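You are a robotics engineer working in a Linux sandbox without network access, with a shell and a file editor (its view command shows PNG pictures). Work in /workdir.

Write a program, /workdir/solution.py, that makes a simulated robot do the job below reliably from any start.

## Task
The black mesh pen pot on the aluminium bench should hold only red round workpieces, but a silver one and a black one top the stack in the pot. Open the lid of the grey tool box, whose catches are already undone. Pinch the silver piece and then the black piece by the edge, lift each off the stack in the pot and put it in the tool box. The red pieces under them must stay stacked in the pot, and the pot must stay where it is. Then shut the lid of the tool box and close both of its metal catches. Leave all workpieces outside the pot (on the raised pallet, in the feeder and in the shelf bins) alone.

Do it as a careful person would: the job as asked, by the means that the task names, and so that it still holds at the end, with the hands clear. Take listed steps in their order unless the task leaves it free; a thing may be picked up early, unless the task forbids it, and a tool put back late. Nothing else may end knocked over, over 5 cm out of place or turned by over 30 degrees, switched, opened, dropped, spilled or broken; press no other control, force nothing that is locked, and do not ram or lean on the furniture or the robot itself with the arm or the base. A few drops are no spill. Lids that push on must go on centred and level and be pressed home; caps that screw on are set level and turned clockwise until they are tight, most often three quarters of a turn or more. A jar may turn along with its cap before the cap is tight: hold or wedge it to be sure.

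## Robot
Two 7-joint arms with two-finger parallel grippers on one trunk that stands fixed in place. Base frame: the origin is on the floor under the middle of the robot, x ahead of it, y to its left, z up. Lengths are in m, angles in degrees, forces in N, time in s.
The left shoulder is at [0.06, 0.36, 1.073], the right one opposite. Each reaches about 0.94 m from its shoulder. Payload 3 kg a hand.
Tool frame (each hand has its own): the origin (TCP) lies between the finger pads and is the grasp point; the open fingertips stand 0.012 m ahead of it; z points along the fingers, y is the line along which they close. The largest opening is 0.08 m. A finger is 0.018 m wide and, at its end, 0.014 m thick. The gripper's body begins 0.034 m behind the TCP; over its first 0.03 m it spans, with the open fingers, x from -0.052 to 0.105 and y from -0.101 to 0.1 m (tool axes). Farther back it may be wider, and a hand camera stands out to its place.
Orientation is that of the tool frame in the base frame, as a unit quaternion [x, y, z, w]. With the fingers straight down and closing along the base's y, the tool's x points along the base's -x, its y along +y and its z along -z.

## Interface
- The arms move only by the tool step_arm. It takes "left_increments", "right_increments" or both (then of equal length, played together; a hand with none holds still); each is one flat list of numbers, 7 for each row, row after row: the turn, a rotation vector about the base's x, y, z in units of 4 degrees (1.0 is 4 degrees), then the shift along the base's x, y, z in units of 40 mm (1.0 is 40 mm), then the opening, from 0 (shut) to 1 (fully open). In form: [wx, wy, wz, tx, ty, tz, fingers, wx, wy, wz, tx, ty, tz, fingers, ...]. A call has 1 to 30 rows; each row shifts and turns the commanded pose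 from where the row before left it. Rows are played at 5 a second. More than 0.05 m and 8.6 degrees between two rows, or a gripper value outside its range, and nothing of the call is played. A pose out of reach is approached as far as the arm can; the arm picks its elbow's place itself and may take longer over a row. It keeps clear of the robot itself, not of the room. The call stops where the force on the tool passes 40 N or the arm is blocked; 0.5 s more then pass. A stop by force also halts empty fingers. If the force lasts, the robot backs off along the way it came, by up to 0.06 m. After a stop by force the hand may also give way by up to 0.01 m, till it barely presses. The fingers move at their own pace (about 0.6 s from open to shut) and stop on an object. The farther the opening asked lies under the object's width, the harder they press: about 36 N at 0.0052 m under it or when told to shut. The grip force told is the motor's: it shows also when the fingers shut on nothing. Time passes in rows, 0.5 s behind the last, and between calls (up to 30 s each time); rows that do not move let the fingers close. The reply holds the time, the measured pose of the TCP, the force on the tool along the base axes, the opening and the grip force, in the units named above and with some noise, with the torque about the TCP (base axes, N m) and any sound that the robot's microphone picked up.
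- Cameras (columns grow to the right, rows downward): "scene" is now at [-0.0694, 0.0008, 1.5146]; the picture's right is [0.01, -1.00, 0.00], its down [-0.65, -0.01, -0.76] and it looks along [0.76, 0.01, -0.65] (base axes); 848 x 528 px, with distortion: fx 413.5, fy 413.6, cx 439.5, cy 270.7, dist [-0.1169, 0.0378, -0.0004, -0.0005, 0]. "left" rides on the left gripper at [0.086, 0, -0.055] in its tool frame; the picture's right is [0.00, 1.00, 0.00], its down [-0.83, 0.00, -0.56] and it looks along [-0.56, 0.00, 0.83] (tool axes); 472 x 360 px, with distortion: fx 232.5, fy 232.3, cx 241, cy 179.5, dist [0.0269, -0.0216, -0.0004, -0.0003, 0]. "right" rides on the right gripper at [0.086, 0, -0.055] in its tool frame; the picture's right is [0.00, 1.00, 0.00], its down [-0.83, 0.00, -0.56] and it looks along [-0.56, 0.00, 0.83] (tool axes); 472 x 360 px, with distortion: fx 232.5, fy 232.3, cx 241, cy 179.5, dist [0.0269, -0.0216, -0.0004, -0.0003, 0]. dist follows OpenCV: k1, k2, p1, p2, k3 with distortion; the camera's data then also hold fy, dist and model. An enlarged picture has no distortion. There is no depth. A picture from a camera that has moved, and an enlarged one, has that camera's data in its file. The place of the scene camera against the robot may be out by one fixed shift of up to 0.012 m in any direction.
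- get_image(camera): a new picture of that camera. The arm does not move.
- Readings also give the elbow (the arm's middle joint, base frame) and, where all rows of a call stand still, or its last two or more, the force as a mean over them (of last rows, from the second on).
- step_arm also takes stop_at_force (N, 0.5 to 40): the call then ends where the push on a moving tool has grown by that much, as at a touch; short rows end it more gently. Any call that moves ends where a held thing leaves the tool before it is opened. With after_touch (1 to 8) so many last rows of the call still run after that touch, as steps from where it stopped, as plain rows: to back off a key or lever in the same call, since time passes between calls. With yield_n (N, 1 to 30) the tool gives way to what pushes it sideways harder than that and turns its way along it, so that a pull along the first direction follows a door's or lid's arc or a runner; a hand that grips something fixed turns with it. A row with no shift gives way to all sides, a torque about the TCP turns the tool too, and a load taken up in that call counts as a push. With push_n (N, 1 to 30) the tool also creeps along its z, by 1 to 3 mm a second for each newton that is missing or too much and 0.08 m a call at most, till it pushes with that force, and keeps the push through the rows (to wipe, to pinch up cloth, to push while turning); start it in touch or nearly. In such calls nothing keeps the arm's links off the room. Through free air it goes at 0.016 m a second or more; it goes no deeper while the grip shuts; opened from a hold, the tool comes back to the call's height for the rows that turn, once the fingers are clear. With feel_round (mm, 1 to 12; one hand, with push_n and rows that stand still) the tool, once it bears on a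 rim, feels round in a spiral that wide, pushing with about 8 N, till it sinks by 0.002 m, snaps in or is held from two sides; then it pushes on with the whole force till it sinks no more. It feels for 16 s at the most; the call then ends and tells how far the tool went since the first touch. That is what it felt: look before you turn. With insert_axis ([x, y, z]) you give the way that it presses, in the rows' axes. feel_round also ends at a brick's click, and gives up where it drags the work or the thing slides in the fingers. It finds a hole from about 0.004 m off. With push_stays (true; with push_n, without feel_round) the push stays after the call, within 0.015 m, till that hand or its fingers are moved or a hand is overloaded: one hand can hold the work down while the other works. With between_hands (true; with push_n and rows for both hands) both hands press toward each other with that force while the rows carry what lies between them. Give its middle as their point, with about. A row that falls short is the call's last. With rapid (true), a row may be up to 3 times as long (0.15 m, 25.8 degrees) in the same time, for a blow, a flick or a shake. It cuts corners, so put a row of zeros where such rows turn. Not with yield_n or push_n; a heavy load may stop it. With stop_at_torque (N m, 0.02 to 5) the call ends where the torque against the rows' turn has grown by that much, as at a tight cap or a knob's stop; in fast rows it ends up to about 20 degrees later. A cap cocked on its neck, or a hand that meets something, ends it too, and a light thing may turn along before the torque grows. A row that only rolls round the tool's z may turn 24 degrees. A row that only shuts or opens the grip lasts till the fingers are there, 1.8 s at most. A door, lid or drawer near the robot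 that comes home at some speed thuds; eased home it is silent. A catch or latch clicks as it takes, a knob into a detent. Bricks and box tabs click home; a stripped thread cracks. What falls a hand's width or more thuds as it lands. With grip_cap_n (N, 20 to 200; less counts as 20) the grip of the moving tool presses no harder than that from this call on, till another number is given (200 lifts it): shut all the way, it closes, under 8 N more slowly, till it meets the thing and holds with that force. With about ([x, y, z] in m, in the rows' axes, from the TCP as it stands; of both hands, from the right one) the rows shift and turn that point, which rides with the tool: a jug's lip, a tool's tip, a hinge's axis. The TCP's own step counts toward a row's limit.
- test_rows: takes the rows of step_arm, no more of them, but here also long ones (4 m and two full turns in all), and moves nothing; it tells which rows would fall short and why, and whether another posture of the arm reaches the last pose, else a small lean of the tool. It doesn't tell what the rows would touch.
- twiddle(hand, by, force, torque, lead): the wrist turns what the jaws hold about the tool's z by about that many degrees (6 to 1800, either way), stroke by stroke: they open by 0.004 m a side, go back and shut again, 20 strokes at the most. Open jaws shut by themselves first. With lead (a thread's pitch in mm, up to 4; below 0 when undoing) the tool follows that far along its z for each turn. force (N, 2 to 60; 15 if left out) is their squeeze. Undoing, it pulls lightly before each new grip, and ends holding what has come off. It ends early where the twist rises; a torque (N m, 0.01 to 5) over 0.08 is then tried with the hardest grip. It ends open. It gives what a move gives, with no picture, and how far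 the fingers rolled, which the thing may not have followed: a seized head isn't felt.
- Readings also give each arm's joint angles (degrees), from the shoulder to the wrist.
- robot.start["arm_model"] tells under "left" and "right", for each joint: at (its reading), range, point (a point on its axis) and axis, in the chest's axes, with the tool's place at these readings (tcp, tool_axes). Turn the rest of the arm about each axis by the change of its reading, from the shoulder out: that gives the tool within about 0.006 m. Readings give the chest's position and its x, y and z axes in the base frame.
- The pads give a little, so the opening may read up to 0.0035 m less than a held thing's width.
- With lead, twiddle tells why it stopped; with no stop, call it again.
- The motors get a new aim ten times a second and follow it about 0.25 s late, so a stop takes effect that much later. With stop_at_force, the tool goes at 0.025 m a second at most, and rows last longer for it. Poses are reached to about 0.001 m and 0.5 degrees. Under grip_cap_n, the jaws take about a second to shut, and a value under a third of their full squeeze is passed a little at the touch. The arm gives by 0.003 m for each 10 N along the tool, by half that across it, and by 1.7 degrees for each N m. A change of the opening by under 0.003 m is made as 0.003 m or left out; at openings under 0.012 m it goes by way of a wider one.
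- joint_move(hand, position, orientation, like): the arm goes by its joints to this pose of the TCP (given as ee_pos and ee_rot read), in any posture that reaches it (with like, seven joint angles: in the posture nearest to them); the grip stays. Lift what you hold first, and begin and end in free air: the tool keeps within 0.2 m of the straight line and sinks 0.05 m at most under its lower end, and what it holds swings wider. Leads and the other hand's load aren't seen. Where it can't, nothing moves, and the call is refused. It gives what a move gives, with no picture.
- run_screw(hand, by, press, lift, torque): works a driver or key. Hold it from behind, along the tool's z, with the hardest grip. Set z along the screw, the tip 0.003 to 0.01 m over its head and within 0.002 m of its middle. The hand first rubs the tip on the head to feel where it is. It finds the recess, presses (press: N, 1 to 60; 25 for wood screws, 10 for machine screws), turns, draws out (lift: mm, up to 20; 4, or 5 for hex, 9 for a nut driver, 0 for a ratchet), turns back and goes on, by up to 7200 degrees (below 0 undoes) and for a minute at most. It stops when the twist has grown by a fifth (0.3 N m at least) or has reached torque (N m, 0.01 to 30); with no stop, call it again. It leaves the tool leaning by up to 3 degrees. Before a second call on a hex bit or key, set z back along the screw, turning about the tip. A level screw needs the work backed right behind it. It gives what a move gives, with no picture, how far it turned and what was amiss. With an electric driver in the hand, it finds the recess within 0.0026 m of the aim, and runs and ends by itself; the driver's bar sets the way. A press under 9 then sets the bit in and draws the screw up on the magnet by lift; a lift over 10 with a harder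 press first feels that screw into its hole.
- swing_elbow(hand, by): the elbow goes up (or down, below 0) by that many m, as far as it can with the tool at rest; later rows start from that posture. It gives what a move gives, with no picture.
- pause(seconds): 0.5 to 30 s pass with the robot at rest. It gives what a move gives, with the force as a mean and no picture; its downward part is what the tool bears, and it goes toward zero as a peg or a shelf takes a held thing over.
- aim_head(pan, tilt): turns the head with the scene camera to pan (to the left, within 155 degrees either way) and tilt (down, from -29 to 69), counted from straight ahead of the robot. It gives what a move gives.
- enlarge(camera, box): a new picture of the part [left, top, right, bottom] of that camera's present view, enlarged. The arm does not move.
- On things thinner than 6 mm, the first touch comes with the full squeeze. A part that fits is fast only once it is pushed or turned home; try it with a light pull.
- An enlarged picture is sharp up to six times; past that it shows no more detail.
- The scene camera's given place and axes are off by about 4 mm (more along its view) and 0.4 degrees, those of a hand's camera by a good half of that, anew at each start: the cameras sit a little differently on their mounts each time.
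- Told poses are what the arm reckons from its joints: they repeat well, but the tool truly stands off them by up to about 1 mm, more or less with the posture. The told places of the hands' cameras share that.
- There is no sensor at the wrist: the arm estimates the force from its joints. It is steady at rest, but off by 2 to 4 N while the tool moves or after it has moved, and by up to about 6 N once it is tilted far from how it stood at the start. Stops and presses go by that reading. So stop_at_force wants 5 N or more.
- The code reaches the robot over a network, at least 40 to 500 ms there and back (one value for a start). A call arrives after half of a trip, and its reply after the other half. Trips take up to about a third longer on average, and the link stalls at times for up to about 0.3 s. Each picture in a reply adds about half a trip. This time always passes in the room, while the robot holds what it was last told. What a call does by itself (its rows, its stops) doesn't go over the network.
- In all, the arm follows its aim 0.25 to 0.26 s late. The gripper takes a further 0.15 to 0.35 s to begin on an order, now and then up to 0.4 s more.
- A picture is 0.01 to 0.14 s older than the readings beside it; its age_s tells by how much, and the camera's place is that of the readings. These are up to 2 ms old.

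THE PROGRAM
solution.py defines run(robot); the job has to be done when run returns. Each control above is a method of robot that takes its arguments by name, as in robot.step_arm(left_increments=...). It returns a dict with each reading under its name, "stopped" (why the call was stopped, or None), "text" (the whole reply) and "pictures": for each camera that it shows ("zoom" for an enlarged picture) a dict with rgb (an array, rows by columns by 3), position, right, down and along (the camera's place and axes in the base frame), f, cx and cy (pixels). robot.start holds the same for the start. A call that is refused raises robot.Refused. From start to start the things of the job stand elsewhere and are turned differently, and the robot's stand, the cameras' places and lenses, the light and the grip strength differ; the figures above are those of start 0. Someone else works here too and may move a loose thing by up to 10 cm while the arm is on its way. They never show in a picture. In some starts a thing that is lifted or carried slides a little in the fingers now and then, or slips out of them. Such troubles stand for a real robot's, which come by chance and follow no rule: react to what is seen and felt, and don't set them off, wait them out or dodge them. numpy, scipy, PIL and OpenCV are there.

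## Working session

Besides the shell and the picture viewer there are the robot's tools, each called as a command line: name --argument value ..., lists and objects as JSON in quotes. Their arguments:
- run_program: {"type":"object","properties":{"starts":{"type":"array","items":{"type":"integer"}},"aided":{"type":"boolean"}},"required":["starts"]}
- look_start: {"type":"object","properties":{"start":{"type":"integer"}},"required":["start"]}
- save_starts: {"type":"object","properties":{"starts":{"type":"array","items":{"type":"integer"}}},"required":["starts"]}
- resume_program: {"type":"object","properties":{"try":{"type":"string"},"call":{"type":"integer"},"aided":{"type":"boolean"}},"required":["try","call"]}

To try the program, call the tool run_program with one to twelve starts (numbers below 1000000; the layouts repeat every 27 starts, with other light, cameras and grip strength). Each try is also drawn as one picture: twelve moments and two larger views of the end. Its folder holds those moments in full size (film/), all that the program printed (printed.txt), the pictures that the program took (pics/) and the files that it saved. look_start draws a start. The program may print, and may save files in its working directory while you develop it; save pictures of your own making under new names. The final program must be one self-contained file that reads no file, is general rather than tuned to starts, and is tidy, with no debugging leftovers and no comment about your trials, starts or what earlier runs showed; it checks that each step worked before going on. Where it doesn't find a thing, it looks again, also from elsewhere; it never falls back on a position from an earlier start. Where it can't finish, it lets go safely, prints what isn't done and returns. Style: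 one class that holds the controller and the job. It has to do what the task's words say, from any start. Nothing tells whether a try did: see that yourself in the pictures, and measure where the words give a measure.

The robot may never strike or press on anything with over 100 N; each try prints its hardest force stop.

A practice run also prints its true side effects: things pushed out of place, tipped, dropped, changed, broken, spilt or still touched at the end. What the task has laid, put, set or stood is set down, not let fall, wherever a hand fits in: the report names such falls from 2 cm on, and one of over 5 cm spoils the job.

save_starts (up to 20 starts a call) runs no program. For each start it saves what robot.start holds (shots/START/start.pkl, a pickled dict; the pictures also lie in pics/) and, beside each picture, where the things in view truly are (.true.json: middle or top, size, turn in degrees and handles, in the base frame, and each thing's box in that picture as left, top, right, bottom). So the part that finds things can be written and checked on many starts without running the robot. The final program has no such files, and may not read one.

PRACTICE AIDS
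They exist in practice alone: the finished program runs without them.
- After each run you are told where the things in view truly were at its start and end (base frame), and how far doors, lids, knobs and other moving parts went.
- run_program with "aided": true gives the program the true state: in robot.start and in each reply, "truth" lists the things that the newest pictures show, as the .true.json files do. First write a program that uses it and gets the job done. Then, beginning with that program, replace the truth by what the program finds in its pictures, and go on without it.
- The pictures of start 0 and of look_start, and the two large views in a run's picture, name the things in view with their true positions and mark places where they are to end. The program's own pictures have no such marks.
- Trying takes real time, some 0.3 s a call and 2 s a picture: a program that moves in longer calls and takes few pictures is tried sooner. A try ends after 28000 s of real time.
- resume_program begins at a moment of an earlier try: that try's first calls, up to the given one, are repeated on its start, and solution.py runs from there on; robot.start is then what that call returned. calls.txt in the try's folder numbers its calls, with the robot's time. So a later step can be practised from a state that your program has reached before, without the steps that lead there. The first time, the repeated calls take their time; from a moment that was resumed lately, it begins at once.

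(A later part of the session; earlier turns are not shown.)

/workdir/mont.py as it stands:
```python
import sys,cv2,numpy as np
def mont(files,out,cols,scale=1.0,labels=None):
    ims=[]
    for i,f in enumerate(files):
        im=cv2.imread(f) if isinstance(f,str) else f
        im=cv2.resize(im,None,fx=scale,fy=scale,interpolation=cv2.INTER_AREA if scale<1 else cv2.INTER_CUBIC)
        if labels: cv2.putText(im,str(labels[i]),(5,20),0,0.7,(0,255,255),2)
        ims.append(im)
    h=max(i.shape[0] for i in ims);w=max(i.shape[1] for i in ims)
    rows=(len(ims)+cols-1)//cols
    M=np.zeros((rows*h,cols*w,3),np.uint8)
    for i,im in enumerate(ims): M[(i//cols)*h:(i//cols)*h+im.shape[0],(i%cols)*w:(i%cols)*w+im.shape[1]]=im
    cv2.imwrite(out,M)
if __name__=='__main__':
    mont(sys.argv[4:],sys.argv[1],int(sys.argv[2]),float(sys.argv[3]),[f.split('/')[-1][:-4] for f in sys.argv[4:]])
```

```bash
cd /workdir && sed -n 800,1140p solution.py
```

```text
    def catch_route(self, catch, roll, lean, side_lean, finger):
        """Bring a finger (0: both, shut) under a catch's lip and tip the catch up till it snaps over."""
        axes = turn(EX, side_lean) @ turn(EY, -lean) @ DOWN @ turn(EZ, roll)
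        corners = FINGERTIP * np.array([(-1, -1, 1), (-1, 1, 1), (1, -1, 1), (1, 1, 1)])
        if finger:
            corners[:, 1] = (corners[:, 1] + finger * (FULL_WIDTH + FINGERTIP[1])) / 2
        corners = apply(axes, corners)
        facing = unit(np.cross(axes[:, 2], EY))
        leading = np.exp((corners @ facing - (corners @ facing).max()) / 0.0007)
        contact = leading @ corners / leading.sum() - 0.010 * axes[:, 2]
        swing = turn(-EY, np.linspace(CATCH_OPEN, 2, 8))
        points = apply(swing, (-CATCH_LIP, 0, CATCH_LENGTH - 0.001)) - contact
        too_deep = ((points[:, None] + corners) @ swing)[..., 0].max(1) + CATCH_FACE
        points -= np.maximum(too_deep, 0)[:, None] * swing[..., 0]
        under = points[0] - 0.011 * unit(facing * np.sign(facing[2]))
        points = [under - 0.085 * axes[:, 2], under - 0.04 * axes[:, 2], under, *points,
                  points[-1] - 0.025 * EX - 0.035 * axes[:, 2]]
        cost = ((lean - 38) / 13) ** 2 + (side_lean / 35) ** 2 + 0.4 * abs(np.sin(np.radians(roll))) + 0.8 * abs(finger)
        if finger * axes[0, 1] < -0.01:
            cost = np.inf
        return self.box_route(points + self.catch_pivot(catch), axes, abs(finger) * FULL_WIDTH, ('box',), cost)

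    def pick_route(self, yaw, lean):
        """Come down on the piece till the fingertips are past its middle, or on the pot's rim."""
        axes = turn(EZ, yaw) @ turn(EY, -lean) @ DOWN
        middle, axis = self.state[PIECE[:3]], unit(self.state[PIECE[3:]])
        in_pot = self.on_pot(middle)
        rest = self.state[BENCH] + (POT_HEIGHT if in_pot else WALL)
        pad = (np.clip(lean / 24, -1, 1) * 0.007, 0, FINGERTIP[2])
        lowest = (axes @ (FINGERTIP * [np.sign(lean), 0, 1]))[2]
        grip = np.append((middle - axes @ pad)[:2], max(middle[2] - 0.008, rest) - lowest)
        points = [grip - back * axes[:, 2] for back in (0.07, 0.03, 0)]
        points += [grip - back * axes[:, 2] + 0.004 * EZ for back in (0, 0.025, 0.07)]
        skew = np.degrees(np.arcsin(min(abs(axes[:, 1] @ axis), 1)))
        width = 2 * PIECE_RADIUS if skew < 45 else PIECE_HEIGHT
        spare = 0.008 if skew > 45 or abs(axis[2]) > 0.9 else 0
        return Record(points=np.array(points), axes=np.array([axes] * len(points)), opening=width + FINGER_PLAY,
                      touches=('pot', 'bench') if in_pot else ('bench',), lid=None,
                      cost=(lean / 14) ** 2 + (min(skew, 93 - skew) / 6) ** 2,
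                      hold=Record(middle=(middle - grip) @ axes, axis=axis @ axes, width=width),
                      early=max(middle[2] + spare - grip[2] - lowest, 0.004),
                      on_rim=in_pot and rest > middle[2] - 0.008)

    def stow_route(self, hold, u, v, yaw, lean, side_lean):
        """Set a piece on the box's floor; `hold` gives its middle and axis in the tool frame."""
        axes = turn(EZ, yaw) @ turn(EY, -lean) @ turn(EX, side_lean) @ DOWN
        tilt = np.arccos(min(abs((axes @ hold.axis)[2]), 1))
        middle = np.array([u, v, WALL + PIECE_HEIGHT / 2 * np.cos(tilt) + PIECE_RADIUS * np.sin(tilt)])
        point = middle - axes @ hold.middle
        point[2] = max(point[2], WALL + np.abs(axes[2]) @ (FINGERTIP + hold.width / 2 * EY))
        points = [point + height * unit(EZ - axes[:, 2]) for height in (0.15, 0.10, 0.06)] + [point + 0.025 * EZ, point]
        cost = (np.degrees(min(tilt, np.pi / 2 - tilt)) / 12) ** 2
        if any(length(self.locate('body', middle)[:2] - place) < 3 * PIECE_RADIUS for place in self.stowed.values()):
            cost = np.inf
        return self.box_route(points, axes, max(hold.width, PIECE_HEIGHT) + FINGER_PLAY, ('box', 'bench'), cost)

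    def view_route(self, target, distance, away_from, yaw, lean):
        """Hold a hand's camera on a point, at a slant and with nothing in between."""
        axes = turn(EZ, yaw) @ turn(EY, -lean) @ DOWN
        sight = axes @ LENS_AXIS
        eye = target - distance * sight
        slant = np.degrees(np.arccos(min(-sight[2], 1)))
        cost = ((slant - 22) / 15) ** 2 + 8 * shortfall(length(unit(away_from - target) + sight), 0.9)
        beside_pot = self.pot_found and length(target[:2] - self.state[POT]) > POT_RADIUS
        view = Record(eye=eye, robot=self.pot_balls() if beside_pot else MAST_BALLS)
        return Record(points=(eye - axes @ LENS)[None], axes=axes[None], opening=FULL_WIDTH, touches=(), lid=None,
                      cost=cost if self.unhidden(view, target[None], False)[0] else np.inf)

    def lid_plans(self, end):
        leans_shut, leans_open = (22, 28, 34, 41, 50), (-50, -35, -20, -5, 8, 18)
        choices = itertools.product([end], (0, 180), leans_shut, leans_open, (0.07, 0.04))
        return self.choose(self.lid_route, list(choices))

    def catch_plans(self, catch):
        rolls = (0, 180, 90, -90, 35, -35, 145, -145)
        choices = itertools.product([catch], rolls, (28, 34, 41, 50), range(-48, 49, 16), (0, -1, 1))
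        return self.choose(self.catch_route, list(choices))

    def view_plans(self, target, distance, away_from):
        choices = itertools.product([target], [distance], [away_from], range(0, 360, 20), range(-40, 21, 10))
        return self.choose(self.view_route, list(choices), [hand for hand in HANDS if not self.held[hand]])

    def stow_plans(self, hand, hold):
        us, vs = (-0.055, -0.04, -0.025, -0.01, 0.01, 0.025, 0.04), (-0.075, -0.03, 0.03, 0.075)
        choices = itertools.product([hold], us, vs, (0, 180), range(-24, 25, 8), (0, -14, 14))
        return self.choose(self.stow_route, list(choices), [hand])

    def pick_plans(self):
        """Ways to pick the piece up, ranked together with the best way to stow it afterwards."""
        axis = self.state[PIECE[3:]]
        yaws = np.degrees(np.arctan2(axis[1], axis[0])) + np.arange(0, 360, 10)
        ranked, stows = [], {}
        for plan in self.choose(self.pick_route, list(itertools.product(yaws, range(-56, 57, 8)))):
            if ranked and plan.cost > ranked[0].cost - 1:
                continue
            hold = self.pick_route(*plan.choice).hold
            kind = (plan.hand, *np.rint(8 * hold.axis))
            if kind not in stows:
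                stows[kind] = self.stow_plans(plan.hand, hold)
            if stows[kind]:
                plan.cost += min(self.effort(stow, plan.path[-1]) for stow in stows[kind])
                ranked = sorted(ranked + [plan], key=lambda known: self.effort(known, self.joints(known.hand)))
        return ranked

    # ------------------------------------------------------------------ motion

    def command(self, control, **arguments):
        """Call a control of the robot that gives readings; tell whether it ran to its end."""
        try:
            self.reading = getattr(self.robot, control)(**arguments)
        except self.robot.Refused as refusal:
            raise self.Trouble(f'{control} was refused: {refusal}') from None
        self.clicked |= 'click' in self.reading['text']
        return not self.reading['stopped']

    def follow(self, hand, points, axes, speed=0.1, **options):
        """Lead the tool through poses at a speed (m/s); tell whether it went without a stop."""
        point, tool = self.pose(hand)
        rows = []
        for next_point, next_tool in zip(points, axes):
            shift, spin = next_point - point, np.degrees(turn_between(tool, next_tool))
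            count = int(max(length(shift) / (speed * ROW_TIME), length(spin) / ROW_TURN)) + 1
            rows += [[*spin / count / ROW_TURN, *shift / count / ROW_SHIFT, self.opening[hand] / FULL_WIDTH]] * count
            point, tool = next_point, next_tool
        arrived = all(self.command('step_arm', **{hand + '_increments': chunk.ravel().tolist()}, **options)
                      for chunk in np.array_split(np.array(rows), (len(rows) - 1) // MOST_ROWS + 1))
        self.check_hold(hand)
        return arrived

    def move(self, hand, points, axes, speed=0.1, **options):
        """Lead the tool through poses and make sure that it arrives."""
        if not self.follow(hand, points, axes, speed, **options):
            raise self.Trouble(f'the {hand} hand was stopped: {self.reading["stopped"]}')
        point, tool = self.pose(hand)
        if length(points[-1] - point) > 0.007 or length(turn_between(tool, axes[-1])) > np.radians(4):
            raise self.Trouble(f'the {hand} hand fell short of its aim')

    def settle(self, hand, point, axes):
        """Take out what is left of the error in the tool's place."""
        for _ in range(2):
            if length(point - self.pose(hand)[0]) > 0.0007:
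                self.move(hand, [point], [axes])

    def grip(self, hand, opening, **options):
        """Move the fingers, and give the width that they then have."""
        self.opening[hand] = opening
        self.command('step_arm', **{hand + '_increments': [0.0] * 6 + [opening / FULL_WIDTH]}, **options)
        return self.reading[hand + '_width']

    def swing(self, hand, goal, splits=2):
        """Move the joints evenly to a posture nearby; in shorter steps or by rows, if that is refused."""
        point, axes = self.chain(hand, goal)[:2]
        try:
            arrived = self.command('joint_move', hand=hand, position=point.tolist(), like=goal.tolist(),
                                   orientation=Rotation.from_matrix(axes).as_quat().tolist())
        except self.Trouble:
            between = np.linspace(self.joints(hand), goal, 4)[1:]
            if splits:
                for joints in between:
                    self.swing(hand, joints, splits - 1)
            else:
                self.move(hand, *self.chain(hand, between)[:2])
        else:
            self.check_hold(hand)
            if not arrived:
                raise self.Trouble(f'the {hand} arm was stopped: {self.reading["stopped"]}')

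    def travel(self, hand, goal):
        """Bring an arm to a posture through free air."""
        path = self.find_path(hand, goal)
        for start, end in zip(path, path[1:]):
            count = int(np.abs((end - start) * [1, 1, 1, 1, 1, 1, 0.5]).max() / 35) + 1
            for joints in np.linspace(start, end, count + 1)[1:]:
                self.way_out[hand] = self.pose(hand)
                self.swing(hand, joints)
        self.way_out[hand] = None

    def park(self, hand):
        if np.abs(self.joints(hand) - self.rest[hand]).max() > 3:
            self.travel(hand, self.rest[hand])

    def check_hold(self, hand):
        """Make sure that the piece is still between the fingers."""
        hold, slipped = self.held[hand], 'left the tool' in str(self.reading['stopped'])
        if hold and (slipped or abs(self.reading[hand + '_width'] - hold.width) > 0.004):
            hold.width = self.grip(hand, 0)
            if hold.width < EMPTY_WIDTH:
                self.held[hand], self.way_out[hand], self.fell_at = None, None, self.pose(hand)[0]
                raise self.Trouble('the piece slipped from the fingers')

    def back_off(self):
        """Let go of all but a held piece, and take the hands back the way they came."""
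        for hand in HANDS:
            if self.way_out[hand] is not None:
                if not self.held[hand] and self.reading[hand + '_width'] > self.opening[hand] + 0.003:
                    self.grip(hand, min(self.reading[hand + '_width'] + FINGER_PLAY, FULL_WIDTH))
                point, axes = self.way_out[hand]
                self.way_out[hand] = None
                self.follow(hand, [point], [axes], speed=0.06)

    # ------------------------------------------------------------------ finding things

    def look(self, *cameras):
        return [self.read_picture(name, self.robot.get_image(camera=name)['pictures'][name]) for name in cameras]

    def calibrate(self, shot):
        """Find how a hand's camera sits on its mount, from the fingers in its picture."""
        marks = self.finger_marks(shot)
        shifts = np.array(list(itertools.product(np.linspace(-0.006, 0.006, 13), repeat=3))) * [1, 1, 1.3]
        self.state[CAMERA[shot.camera][:3]] = -shifts[np.argmax(self.scan(shot, marks, shifts @ shot.axes))]
        self.refine(shot, marks, 0.001)

    def fit(self, shots, outline, slack):
        """Fit an outline to pictures; give the share of its marks that then agree with them."""
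        for shot in shots:
            self.refine(shot, outline(shot), slack)
        matched, total = self.agreement(shots, outline)
        return matched / (total + 10)

    def best_guess(self, places, guesses, spread, judge, needed):
        """Keep the guess at some entries of the estimate that `judge()` rates best, if it is good enough."""
        before = self.state, self.spread
        results = [(needed, *before)]
        for guess in guesses:
            self.state, self.spread = before[0].copy(), before[1].copy()
            self.state[places] = guess
            self.loosen(places, spread)
            results.append((judge(), self.state, self.spread))
        rating, self.state, self.spread = max(results, key=lambda result: result[0])
        return rating > needed

    def find_box(self, shots, lids, turns=(0,)):
        """Find the box, with its lid and its turn out of some angles; once it is known, round its last place."""
        def judge():
            self.fit(shots, self.box_marks, 0.01 if known else 0.025)
            shell, front = self.agreement(shots, self.shell_marks), self.agreement(shots, self.front_marks)
            return shell[0] / (shell[1] + 10) + 0.4 * (front[0] - 0.45 * front[1]) / (front[1] + 30)

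        known, last, last_lid, guesses = self.box_found, self.state[BOX], self.state[LID], []
        for lid in lids:
            self.state[LID] = lid
            if known:
                pose = self.search_box(shots[:1], last[:2], 0.13, last[2] + np.arange(-24, 25, 3.0))[0]
                poses = [last, pose] if (np.abs(pose - last) > [0.012, 0.012, 4]).any() else [last]
            else:
                poses = self.search_box(shots[:1], WORK_MIDDLE, WORK_REACH, np.arange(0, 180, 3.0))
            guesses += [(x, y, yaw + extra, lid) for x, y, yaw in poses for extra in turns]
        self.state[LID], self.box_found = last_lid, True
        spread = [0.006, 0.006, 1.5, 1e-4] if known else [0.02, 0.02, 4, 1e-4]
        found = self.best_guess(BOX + [LID], guesses, spread, judge, 0.5 if known else 0.7)
        self.box_found = known or found
        return found

    def bench_grid(self, reach, cell):
        xs, ys = np.add.outer(WORK_MIDDLE, np.arange(-reach, reach, cell))
        return np.stack(np.broadcast_arrays(xs[:, None], ys, self.state[BENCH]), -1)

    def find_pot(self, shots):
        """Find the pot where it last was, or else round a column of red pieces."""
        def judge():
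            return self.fit(shots, self.pot_marks, 0.007)

        known, last = self.pot_found, self.state[POT]
        grid, guesses = self.bench_grid(WORK_REACH, 0.003), [last] if known else []
        for shot in shots:
            surface = grid + PIECE_RADIUS * unit((shot.eye - grid) * [1, 1, 0])
            places = grid[np.min([self.tint(shot, surface + z * EZ, [0]) for z in (0.04, 0.055, 0.075)], axis=0) > 0.12]
            if len(places):
                self.state[POT] = np.median(places[:, :2], axis=0)
                scores = self.scan(shot, self.pot_marks(shot), places - self.frame('pot')[1])
                guesses.append(places[np.argmax(scores), :2])
        self.state[POT], self.pot_found = last, True
        found = self.best_guess(POT, guesses, 0.006, judge, 0.45 if known else 0.5)
        self.pot_found = known or found
        return found

    def find_panel(self, shots):
        """Search the bench for the control box's row of a green key, a blue key and a yellow collar."""
        grid, yaws, best = self.bench_grid(WORK_REACH + 0.2, 0.003), np.arange(0, 360, 2.0), 0.08
        collar = STOP_COLLAR + 0.019 * apply(turn(EZ, np.arange(0, 360, 45)), EX)
        for shot in shots:
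            green = self.tint(shot, grid + GREEN_KEY, [1])
            places = grid[green > 0.04][:, None]
            if not len(places):
                continue
            blue = self.tint(shot, places + turn(EZ, yaws) @ BLUE_KEY, [2])
            yellow = np.mean([self.tint(shot, places + turn(EZ, yaws) @ point, [0, 1]) for point in collar], axis=0)
            scores = np.cbrt(green[green > 0.04][:, None] * blue * yellow)
            place, yaw = np.unravel_index(np.argmax(scores), scores.shape)
            if scores[place, yaw] > best:
                best, self.state[PANEL], self.panel_found = scores[place, yaw], (*places[place, 0, :2], yaws[yaw]), True
        return self.panel_found

    def room_for_piece(self, middles):
        """Whether a piece could be at each of some places, for all that is known to stand there."""
        beside_pot = length(middles[:, :2] - self.state[POT]) > POT_RADIUS + 0.008
        over_rim = middles[:, 2] + PIECE_RADIUS > self.state[BENCH] + POT_HEIGHT
        balls = np.c_[middles, np.full(len(middles), 0.005)][:, None]
        return (self.gap(balls, ignore=('pot',)) > 0) & (beside_pot | over_rim)

    def piece_colours(self, shot, middles):
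        """How red and how light pieces are at some places, by the parts of them that face a camera."""
        sight = unit(shot.eye - middles[0])
        spokes = apply(turn(sight, np.arange(0, 360, 15)), unit(np.cross(sight, shot.axes[0])))
        points = middles[:, None] + np.vstack([radius * spokes for radius in (0.004, 0.008, 0.012)])
        levels = self.sample(shot.rgb, self.project(shot, points)[0]).mean(-1)
        return np.median(self.tint(shot, points, [0]), axis=1), np.percentile(levels, 75, axis=1)

    def spot_piece(self, shots, guesses, reach, needed=0.33, least_level=0):
        """Find a piece that is not red within reach (sideways) of some guesses at its middle and axis."""
        def likeness(shifts):
            return np.mean([self.likeness(shot, self.piece_marks(shot), shifts) for shot in shots], axis=0)

        def flaws(shifts):
            slanted = 0.01 < abs(unit(self.state[PIECE[3:]])[2]) < 0.99
            rough = np.mean([self.scan(shot, self.plain_marks(shot), shifts) for shot in shots], axis=0)
            middles = self.state[PIECE[:3]] + shifts
            red, level = self.piece_colours(shots[0], middles)
            ruled_out = (red > RED_TINT) | (level < least_level) | ~self.room_for_piece(middles)
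            return 0.6 * rough + 0.05 * slanted + ruled_out

        def judge():
            return (self.fit(shots, self.piece_marks, 0.004) + likeness(in_place)[0]) / 2 - flaws(in_place)[0]

        before, in_place, results = self.state[PIECE], np.zeros((1, 3)), []
        pixel = length(shots[0].eye - guesses[0][:3]) / shots[0].focal[0]
        ticks = np.linspace(-reach, reach, 2 * int(reach / max(2.5 * pixel, 0.002)) + 1)
        shifts = np.array(list(itertools.product(ticks, ticks, [0])))
        for guess in guesses:
            self.state[PIECE] = guess
            scores = likeness(shifts)
            best = np.argsort(-scores)[:len(scores) // 10 + 1]
            scores = scores[best] - flaws(shifts[best])
            results.append((scores.max(), guess + np.append(shifts[best[np.argmax(scores)]], [0, 0, 0])))
        self.state[PIECE] = before
        guesses = [guess for _, guess in sorted(results, key=lambda result: -result[0])[:10]]
        return self.best_guess(PIECE, guesses, [0.003, 0.003, 0.002] + [0.06] * 3, judge, needed)

    def stack_piece(self):
        """Middle and axis of the piece that tops the stack."""
```

```bash
cd /workdir && sed -n 1140,1461p solution.py
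```

```text
        """Middle and axis of the piece that tops the stack."""
        return np.append(self.locate('pot', (self.stack_top() - PIECE_HEIGHT / 2) * EZ), EZ)

    def resting_poses(self, place, levels, tilts=SLANTS):
        """Middles and axes of a piece that rests at a place, at some levels over the bench."""
        poses = []
        for level, tilt in itertools.product(levels, np.radians(tilts)):
            middle = self.state[BENCH] + level + PIECE_HEIGHT / 2 * np.cos(tilt) + PIECE_RADIUS * np.sin(tilt)
            yaws = np.linspace(0, np.pi if tilt > 1.5 else 2 * np.pi, 1 + int(12 * np.sin(tilt)), endpoint=False)
            poses += [(*place, middle, np.sin(tilt) * np.cos(yaw), np.sin(tilt) * np.sin(yaw), np.cos(tilt))
                      for yaw in yaws]
        return np.array(poses)

    def in_view(self, shots, points):
        """Which points on the bench are seen in all of some pictures that were taken from one place."""
        seen = np.all([self.project(shot, points)[1] for shot in shots], axis=0)
        blockers = Record(eye=shots[0].eye, robot=np.vstack([shot.robot for shot in shots] + [self.pot_balls()]))
        for part in np.array_split(np.flatnonzero(seen), 10):
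            seen[part] = self.unhidden(blockers, points[part])
        return seen

    def changes(self, shots):
        """Points over the bench, how much each differs from before a piece fell, and which of them are seen."""
        grid = self.bench_grid(WORK_REACH, 0.004)
        points = grid[::2, ::2].reshape(-1, 3) + 0.015 * EZ
        total = views = np.zeros(len(points))
        for pair in zip(shots, self.tidy_shots):
            now, before = (self.top_view(shot, shot.shade, grid[..., :2], 0.015)[0] for shot in pair)
            before += cv2.GaussianBlur(now - before, (0, 0), 10)
            around = np.ones((5, 5))
            change = np.maximum(np.maximum(now - cv2.dilate(before, around), cv2.erode(before, around) - now), 0)
            weight = self.in_view(pair, points) * (2 if pair[0].camera == 'scene' else 1)
            total = total + weight * cv2.GaussianBlur(np.minimum(change, 0.25), (0, 0), 3)[::2, ::2].ravel()
            views = views + weight
        return points, total / (views + 1), (views > 0) & ~self.in_box(points)

    def inspect(self, shots, place, reach, levels, tilts=SLANTS, least_level=0):
        """Search a picture for a piece round a place, and make sure of it from another side.

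        A find has to be clearer where there is no second view, and among the box's dark corners."""
        guesses = self.resting_poses(place[:2], levels, tilts)
        if not (shots and self.spot_piece(shots, guesses, reach, least_level=least_level)):
            return False
        middle = self.state[PIECE[:3]]
        second = self.look_at(middle, 0.2, shots[0].eye)
        needed = 0.42 if second and not self.in_box(middle, margin=0.02) else 0.52
        return self.spot_piece(second + shots, self.resting_poses(middle[:2], levels), 0.02, needed, least_level)

    def find_piece(self, colour):
        """Look for a piece that has fallen: on the pot, where the bench has changed, and in hidden places."""
        top, levels = self.locate('pot', self.stack_top() * EZ), self.stack_top() + np.arange(-0.024, 0.017, 0.008)
        near_pot, least_level = length(self.fell_at[:2] - top[:2]) < 0.12, SILVER_LEVEL * (colour == 'silver')
        if near_pot and self.inspect(self.look_at(top, 0.2), top, 0.035, levels, least_level=least_level):
            return True
        for hand in HANDS:
            self.park(hand)
        points, change, seen = self.changes(self.look('scene', *HANDS))
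        chance = np.where(seen, 8 * change - 0.2, 0) - length(points[:, :2] - self.fell_at[:2])
        chance[seen & (change < 0.015) | ~self.room_for_piece(points)] = -np.inf
        for _ in range(10):
            best = np.argmax(chance)
            if chance[best] < -0.45:
                break
            reach, tilts = (0.035, SLANTS) if seen[best] else (0.08, (0, 90))
            shots = self.look_at(points[best], 0.16 + 1.5 * reach)
            if self.inspect(shots, points[best], reach, (0.002, 0.012), tilts):
                return True
            away = length(points - points[best])
            chance[(away < 0.035) | (away < reach) & (self.in_view(shots, points) if shots else True)] = -np.inf
        return False

    def look_at(self, target, distance, away_from=(0, 0, 0)):
        """Bring a free hand's camera over a point, well away from a place; give its picture, if an arm gets there."""
        for plan in self.view_plans(target, distance, np.array(away_from))[:1]:
            self.plan = plan
            self.park(HANDS[plan.hand == 'left'])
            self.travel(plan.hand, plan.path[0])
            if self.opening[plan.hand] < FULL_WIDTH:
                self.grip(plan.hand, FULL_WIDTH)
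            return self.look(plan.hand)
        return []

    def search(self, name, find, shots, last=None):
        """Run `find` on pictures, and on more of them from above till it succeeds."""
        places = [] if last is None else [last]
        places += [np.add(WORK_MIDDLE, (0, side)) for side in (0, 0.25, -0.25)]
        while not find(shots):
            if not places:
                raise self.Trouble(f'{name} was not found')
            shots = self.look_at(np.append(places.pop(0), self.state[BENCH]), 0.62) + shots[:2]

    def survey(self):
        """With both arms out of the way, find the box, the control box and the pot.

        Till the lid has been swung, the catches may still turn out to be on the box's other side."""
        for hand in HANDS:
            self.park(hand)
        shots = self.look('scene', *HANDS)
        lids, last = ((0, LID_OPEN), self.state[BOX[:2]]) if self.box_found else ((0,), None)
        turns = (0,) if self.lid_swung else (0, 180)
        self.search('the tool box', lambda views: self.find_box(views, lids, turns), shots, last)
        self.search('the pen pot', self.find_pot, shots, self.state[POT] if self.pot_found else None)
        if not self.panel_found:
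            self.find_panel(shots)
        return shots

    def watch_box(self, hand, lids=None):
        """Fit the box from close by; give the pictures."""
        shots = self.look('scene', hand)
        if not self.find_box(shots, lids or [self.state[LID]]):
            raise self.Trouble('the tool box is not as it was')
        return shots

    def watch_piece(self, hand, colour):
        """Fit the piece that is to be picked up from close by."""
        shots = self.look('scene', hand)
        if self.fell_at is None:
            if not self.find_pot(shots):
                raise self.Trouble('the pen pot is not as it was')
            self.state[PIECE] = self.stack_piece()
        if not self.spot_piece(shots[1:], [self.state[PIECE]], 0.02):
            self.stacked, self.fell_at = STACK.index(colour), self.state[PIECE[:3]]
            raise self.Trouble(f'the {colour} piece is not where it was expected')

    def watch_hold(self, hand, shot):
        """See how the piece sits in the fingers, as it may have slid."""
        hold, (point, axes) = self.held[hand], self.pose(hand)
        middle, axis = point + axes @ hold.middle, axes @ hold.axis
        guesses = [np.append(middle - slid * EZ, axis) for slid in np.arange(0, 0.021, 0.002)]
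        if self.spot_piece([shot], guesses, 0):
            hold.middle, hold.axis = (self.state[PIECE[:3]] - point) @ axes, unit(self.state[PIECE[3:]]) @ axes

    def looks_shut(self, catch, shots):
        """Whether pictures show a catch flat on the box's wall, and nothing where an open one stands out."""
        shares = []
        for angle in (0, CATCH_OPEN):
            self.state[catch] = angle
            matched, total = self.agreement(shots, lambda _: self.catch_marks(catch))
            shares.append(matched / (total + 10))
        return shares[0] > max(0.33, 1.7 * shares[1])

    # ------------------------------------------------------------------ the job

    def approach(self, find_plans, route, watch):
        """Bring a hand to the start of the best route, and give the hand and the route as seen from there."""
        for _ in range(3):
            plans = find_plans()
            if not plans:
                raise self.Trouble('no arm can do this here')
            self.plan, hand = plans[0], plans[0].hand
            self.park(HANDS[hand == 'left'])
            self.travel(hand, self.plan.path[0])
            watch(hand)
            way = route(*self.plan.choice)
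            if length(way.points[0] - self.pose(hand)[0]) < 0.02:
                if not self.held[hand] and self.opening[hand] != way.opening:
                    self.grip(hand, way.opening, grip_cap_n=200)
                self.way_out[hand] = way.points[0], way.axes[0]
                return hand, way
        raise self.Trouble('things keep moving')

    def swing_lid(self, end):
        """Take the lid by its tab and lead it to one of its ends."""
        if round(self.state[LID]) == end:
            return
        hand, way = self.approach(lambda: self.lid_plans(min(end, LID_OPEN - 1)), self.lid_route, self.watch_box)
        self.move(hand, way.points[:1], way.axes[:1])
        self.move(hand, way.points[1:2], way.axes[1:2], stop_at_force=10)
        self.settle(hand, way.points[1], way.axes[1])
        if abs(self.grip(hand, 0, grip_cap_n=25) - TAB_WIDTH) > 0.005:
            raise self.Trouble('the fingers missed the tab of the lid')
        if not self.follow(hand, way.points[2:-2], way.axes[2:-2], speed=0.08):
            reached = 1 + np.argmin(length(way.points[1:-1] - self.pose(hand)[0]))
            self.follow(hand, way.points[reached:0:-1], way.axes[reached:0:-1], speed=0.05)
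            raise self.Trouble('the lid was blocked')
        self.way_out[hand], self.lid_swung = (way.points[-1], way.axes[-1]), True
        self.move(hand, way.points[-2:-1], way.axes[-2:-1], speed=0.005)
        self.grip(hand, FULL_WIDTH)
        self.move(hand, way.points[-1:], way.axes[-1:])
        self.state[LID], self.way_out[hand] = end, None
        self.watch_box(hand, (0, LID_OPEN))
        if round(self.state[LID]) != end:
            raise self.Trouble('the lid slipped from the fingers')

    def take_piece(self, colour):
        """Pinch the piece in question and lift it."""
        hand, way = self.approach(self.pick_plans, self.pick_route, lambda hand: self.watch_piece(hand, colour))
        self.move(hand, way.points[:2], way.axes[:2])
        self.watch_piece(hand, colour)
        way = self.pick_route(*self.plan.choice)
        self.move(hand, way.points[1:2], way.axes[1:2])
        self.touch_down(hand, way.points[2], way.axes[2], 0.002 * way.on_rim, way.early)
        self.stacked = STACK.index(colour)
        if not EMPTY_WIDTH < self.grip(hand, 0, grip_cap_n=200) < way.hold.width + 0.006:
            self.grip(hand, way.opening)
            self.fell_at = self.state[PIECE[:3]]
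            raise self.Trouble(f'the fingers missed the {colour} piece')
        self.held[hand], self.taken = way.hold, (self.plan.path[0], way.points[:3], way.axes[:3])
        self.move(hand, way.points[3:], way.axes[3:], speed=0.05)
        self.way_out[hand] = None
        self.watch_hold(hand, *self.look(hand))

    def touch_down(self, hand, point, axes, beyond, early):
        """Go to a point, or on down by `beyond` to a touch, which may come `early`, and ease off from that."""
        aim = point - beyond * EZ
        for _ in range(4):
            before = self.pose(hand)[0]
            arrived = self.follow(hand, [aim], [axes], speed=0.02, stop_at_force=6)
            here = self.pose(hand)[0]
            if arrived or length(here - point) < 0.004 or length(here - before) < 0.002:
                break
        if not arrived and length(here - point) > early:
            raise self.Trouble(f'the {hand} hand met something on its way down')
        if beyond or not arrived:
            pressed = max(here[2] - aim[2], 0) if arrived else 0
            self.move(hand, [here + (pressed + 0.0005) * EZ], [axes])

    def set_down(self, hand, points, axes):
        """Lower a held piece through poses till it stands, let go of it and go back."""
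        self.move(hand, points[:-1], axes[:-1], speed=0.06)
        self.touch_down(hand, points[-1], axes[-1], 0.004, PIECE_HEIGHT)
        hold, (point, tool) = self.held[hand], self.pose(hand)
        self.held[hand], self.fell_at = None, point + tool @ hold.middle
        self.grip(hand, max(hold.width, PIECE_HEIGHT) + FINGER_PLAY)
        self.move(hand, points[-2::-1], axes[-2::-1])
        self.way_out[hand] = None

    def stow_piece(self, colour, hand):
        """Set the piece in a hand down in the box."""
        def watch(_):
            self.watch_hold(hand, self.watch_box(hand)[1])

        _, way = self.approach(lambda: self.stow_plans(hand, self.held[hand]), self.stow_route, watch)
        self.set_down(hand, way.points, way.axes)
        if not self.spot_piece(self.look(hand), self.resting_poses(self.fell_at[:2], [WALL], (0, 90)), 0.025):
            raise self.Trouble('the piece is not seen where it was set down')
        self.stowed[colour], self.fell_at = self.state[PIECE[:2]], None

    def move_piece(self, colour):
        """Bring a piece into the box, from the stack or from where it fell."""
        self.swing_lid(LID_OPEN)
        self.tidy_shots = self.tidy_shots or self.survey()
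        if not any(self.held.values()):
            if self.fell_at is None:
                self.state[PIECE] = self.stack_piece()
            else:
                found = self.find_piece(colour)
                place = self.state[PIECE[:3]] if found else self.fell_at
                if not found:
                    if not self.in_box(place):
                        raise self.Trouble(f'the {colour} piece was not found')
                    print(f'The {colour} piece is not seen; it was last over the box, and is taken to lie in it.')
                if self.in_box(place) and not (found and self.pick_plans()):
                    self.stowed[colour], self.fell_at = place[:2], None
                    return
            self.take_piece(colour)
        self.stow_piece(colour, next(hand for hand in HANDS if self.held[hand]))

    def close_catch(self, catch):
        """Tip a catch up till it clicks."""
        self.swing_lid(0)
        if round(self.state[catch]) == 0:
            return
        hand, way = self.approach(lambda: self.catch_plans(catch), self.catch_route, self.watch_box)
        self.move(hand, way.points[:2], way.axes[:2])
        self.move(hand, way.points[2:3], way.axes[2:3], stop_at_force=10)
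        self.clicked = False
        self.follow(hand, way.points[3:-1], way.axes[3:-1], stop_at_force=12)
        self.state[catch] = 0 if self.clicked else CATCH_OPEN
        self.move(hand, way.points[-1:], way.axes[-1:])
        self.way_out[hand] = None
        if not (self.clicked or self.looks_shut(catch, self.watch_box(hand))):
            raise self.Trouble('the catch did not take')
        self.state[catch] = 0

    def attempt(self, name, step, *arguments):
        """Do a step, after a trouble anew from a fresh survey; tell whether it was done."""
        troubles = []
        while len(troubles) < MOST_TRIES and all(troubles.count(trouble) < MOST_REPEATS for trouble in troubles):
            try:
                if troubles:
                    self.back_off()
                    self.survey()
                step(*arguments)
                return True
            except self.Trouble as trouble:
                print(f'While trying to {name}: {trouble}.')
                troubles.append(str(trouble))
                self.failed_plans += [self.plan] if self.plan else []
                self.plan = None
        return False

    def begin(self):
        for hand in HANDS:
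            self.calibrate(*self.look(hand))
        self.command('aim_head', pan=0, tilt=48)
        self.survey()

    def withdraw(self):
        """Put a piece that is still held back where it was taken from, and bring the arms to rest."""
        self.back_off()
        for hand in HANDS:
            if self.held[hand]:
                posture, points, axes = self.taken
                self.travel(hand, posture)
                self.way_out[hand] = points[0], axes[0]
                self.set_down(hand, points, axes)
            self.park(hand)

    def work(self):
        steps = [('find the tool box and the pot', self.begin), ('open the lid', self.swing_lid, LID_OPEN),
                 *((f'put the {colour} piece in the box', self.move_piece, colour) for colour in TO_MOVE),
                 ('shut the lid', self.swing_lid, 0),
                 *((f'close the {side} catch', self.close_catch, catch) for side, catch in zip(HANDS, CATCHES))]
        while steps and self.attempt(*steps[0]):
            steps.pop(0)
        self.attempt('take the hands away', self.withdraw)
        print('Not done: ' + '; '.join(step[0] for step in steps) + '.' if steps else 'The job is done.')


def run(robot):
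    Job(robot).work()
```

```bash
cd /workdir && ls runs | tail -8; ls runs/037_start16; cat runs/037_start16/printed.txt; grep -n -i "plan\|trouble\|find_piece" runs/037_start16/log.txt | tail -40; cat lg.sh; cat replay.py | head -50
```

```text
035_start90131
036_start14
036_start21
036_start5
036_start9
037_start16
037_start21
037_start7
calls.txt
film
film.png
log.txt
looks.pkl
pics
printed.txt
solution.py
While trying to put the silver piece in the box: the piece slipped from the fingers.
While trying to put the silver piece in the box: no arm can do this here.
While trying to put the silver piece in the box: no arm can do this here.
While trying to put the silver piece in the box: no arm can do this here.
While trying to put the silver piece in the box: no arm can do this here.
Not done: put the silver piece in the box; put the black piece in the box; shut the lid; close the left catch; close the right catch.
3:PLAN lid_route right cost 0.9 [104.0, 0.0, 50.0, -20.0, 0.07] 
10:PLAN pick_route right cost 10.2 [220.0, 16.0] 
19:PLAN stow_route right cost 4.1 [0.04, -0.075, 0.0, 16.0, 0.0] 
#!/bin/bash
# compact log view: lg.sh run [head count]
echo "== $1"; sed -e 's/ catches \[.*//; s/true tilt/tt/; s/  */ /g; s/While trying to put the//; s/the force on the tool changed.*/force/; s/; the commanded pose.*//; s/ t=[0-9.]*//' runs/$1/log.txt | awk '/DROP|left the tool/{f=1} f' | grep -v 'follow #\|travel post\|^box.* ok\|^pot.* ok' | cut -c1-130 | head -${2:-50}
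from plandev import *
from mont import mont
def log(*a): print(*a)
def load(run):
    return pickle.load(open(f'runs/{run}/looks.pkl','rb'))
def job_at(D,l):
    j=Job(Record(start=D['start'])); j.reading=l['reading']
    for k,v in pickle.loads(pickle.dumps(l['attrs'])).items(): setattr(j,k,v)
    return j
def shot_of(D,l):
    return job_at(D,l).read_picture(l['camera'],l['picture'])
def things(l):
    T=l['truth']; T=T['things'] if isinstance(T,dict) else T
    return T or []
def pieces(l): return [t for t in things(l) if t['name']=='round workpiece']
def overlay(j,shot,pic,marks,scale=2):
    im=cv2.resize(pic['rgb'][...,::-1].copy(),None,fx=scale,fy=scale,interpolation=cv2.INTER_CUBIC)
    e=j.find_edges(shot,marks,4)
    if e is not None:
        ok=e.contrast*np.exp(-(e.offset/(1.2+0.001*e.scale))**2)
        for p,o in zip(e.pixels,ok): cv2.circle(im,tuple(np.int32((p+0.5)*scale-0.5)),1,(0,255,0) if o>0.5 else (0,0,255),-1)
    return im
def crop(im,p,r):
    im=cv2.copyMakeBorder(im,r,r,r,r,cv2.BORDER_CONSTANT); x,y=np.int32(np.clip(p,0,[im.shape[1]-2*r,im.shape[0]-2*r])); return im[y:y+2*r,x:x+2*r].copy()
```

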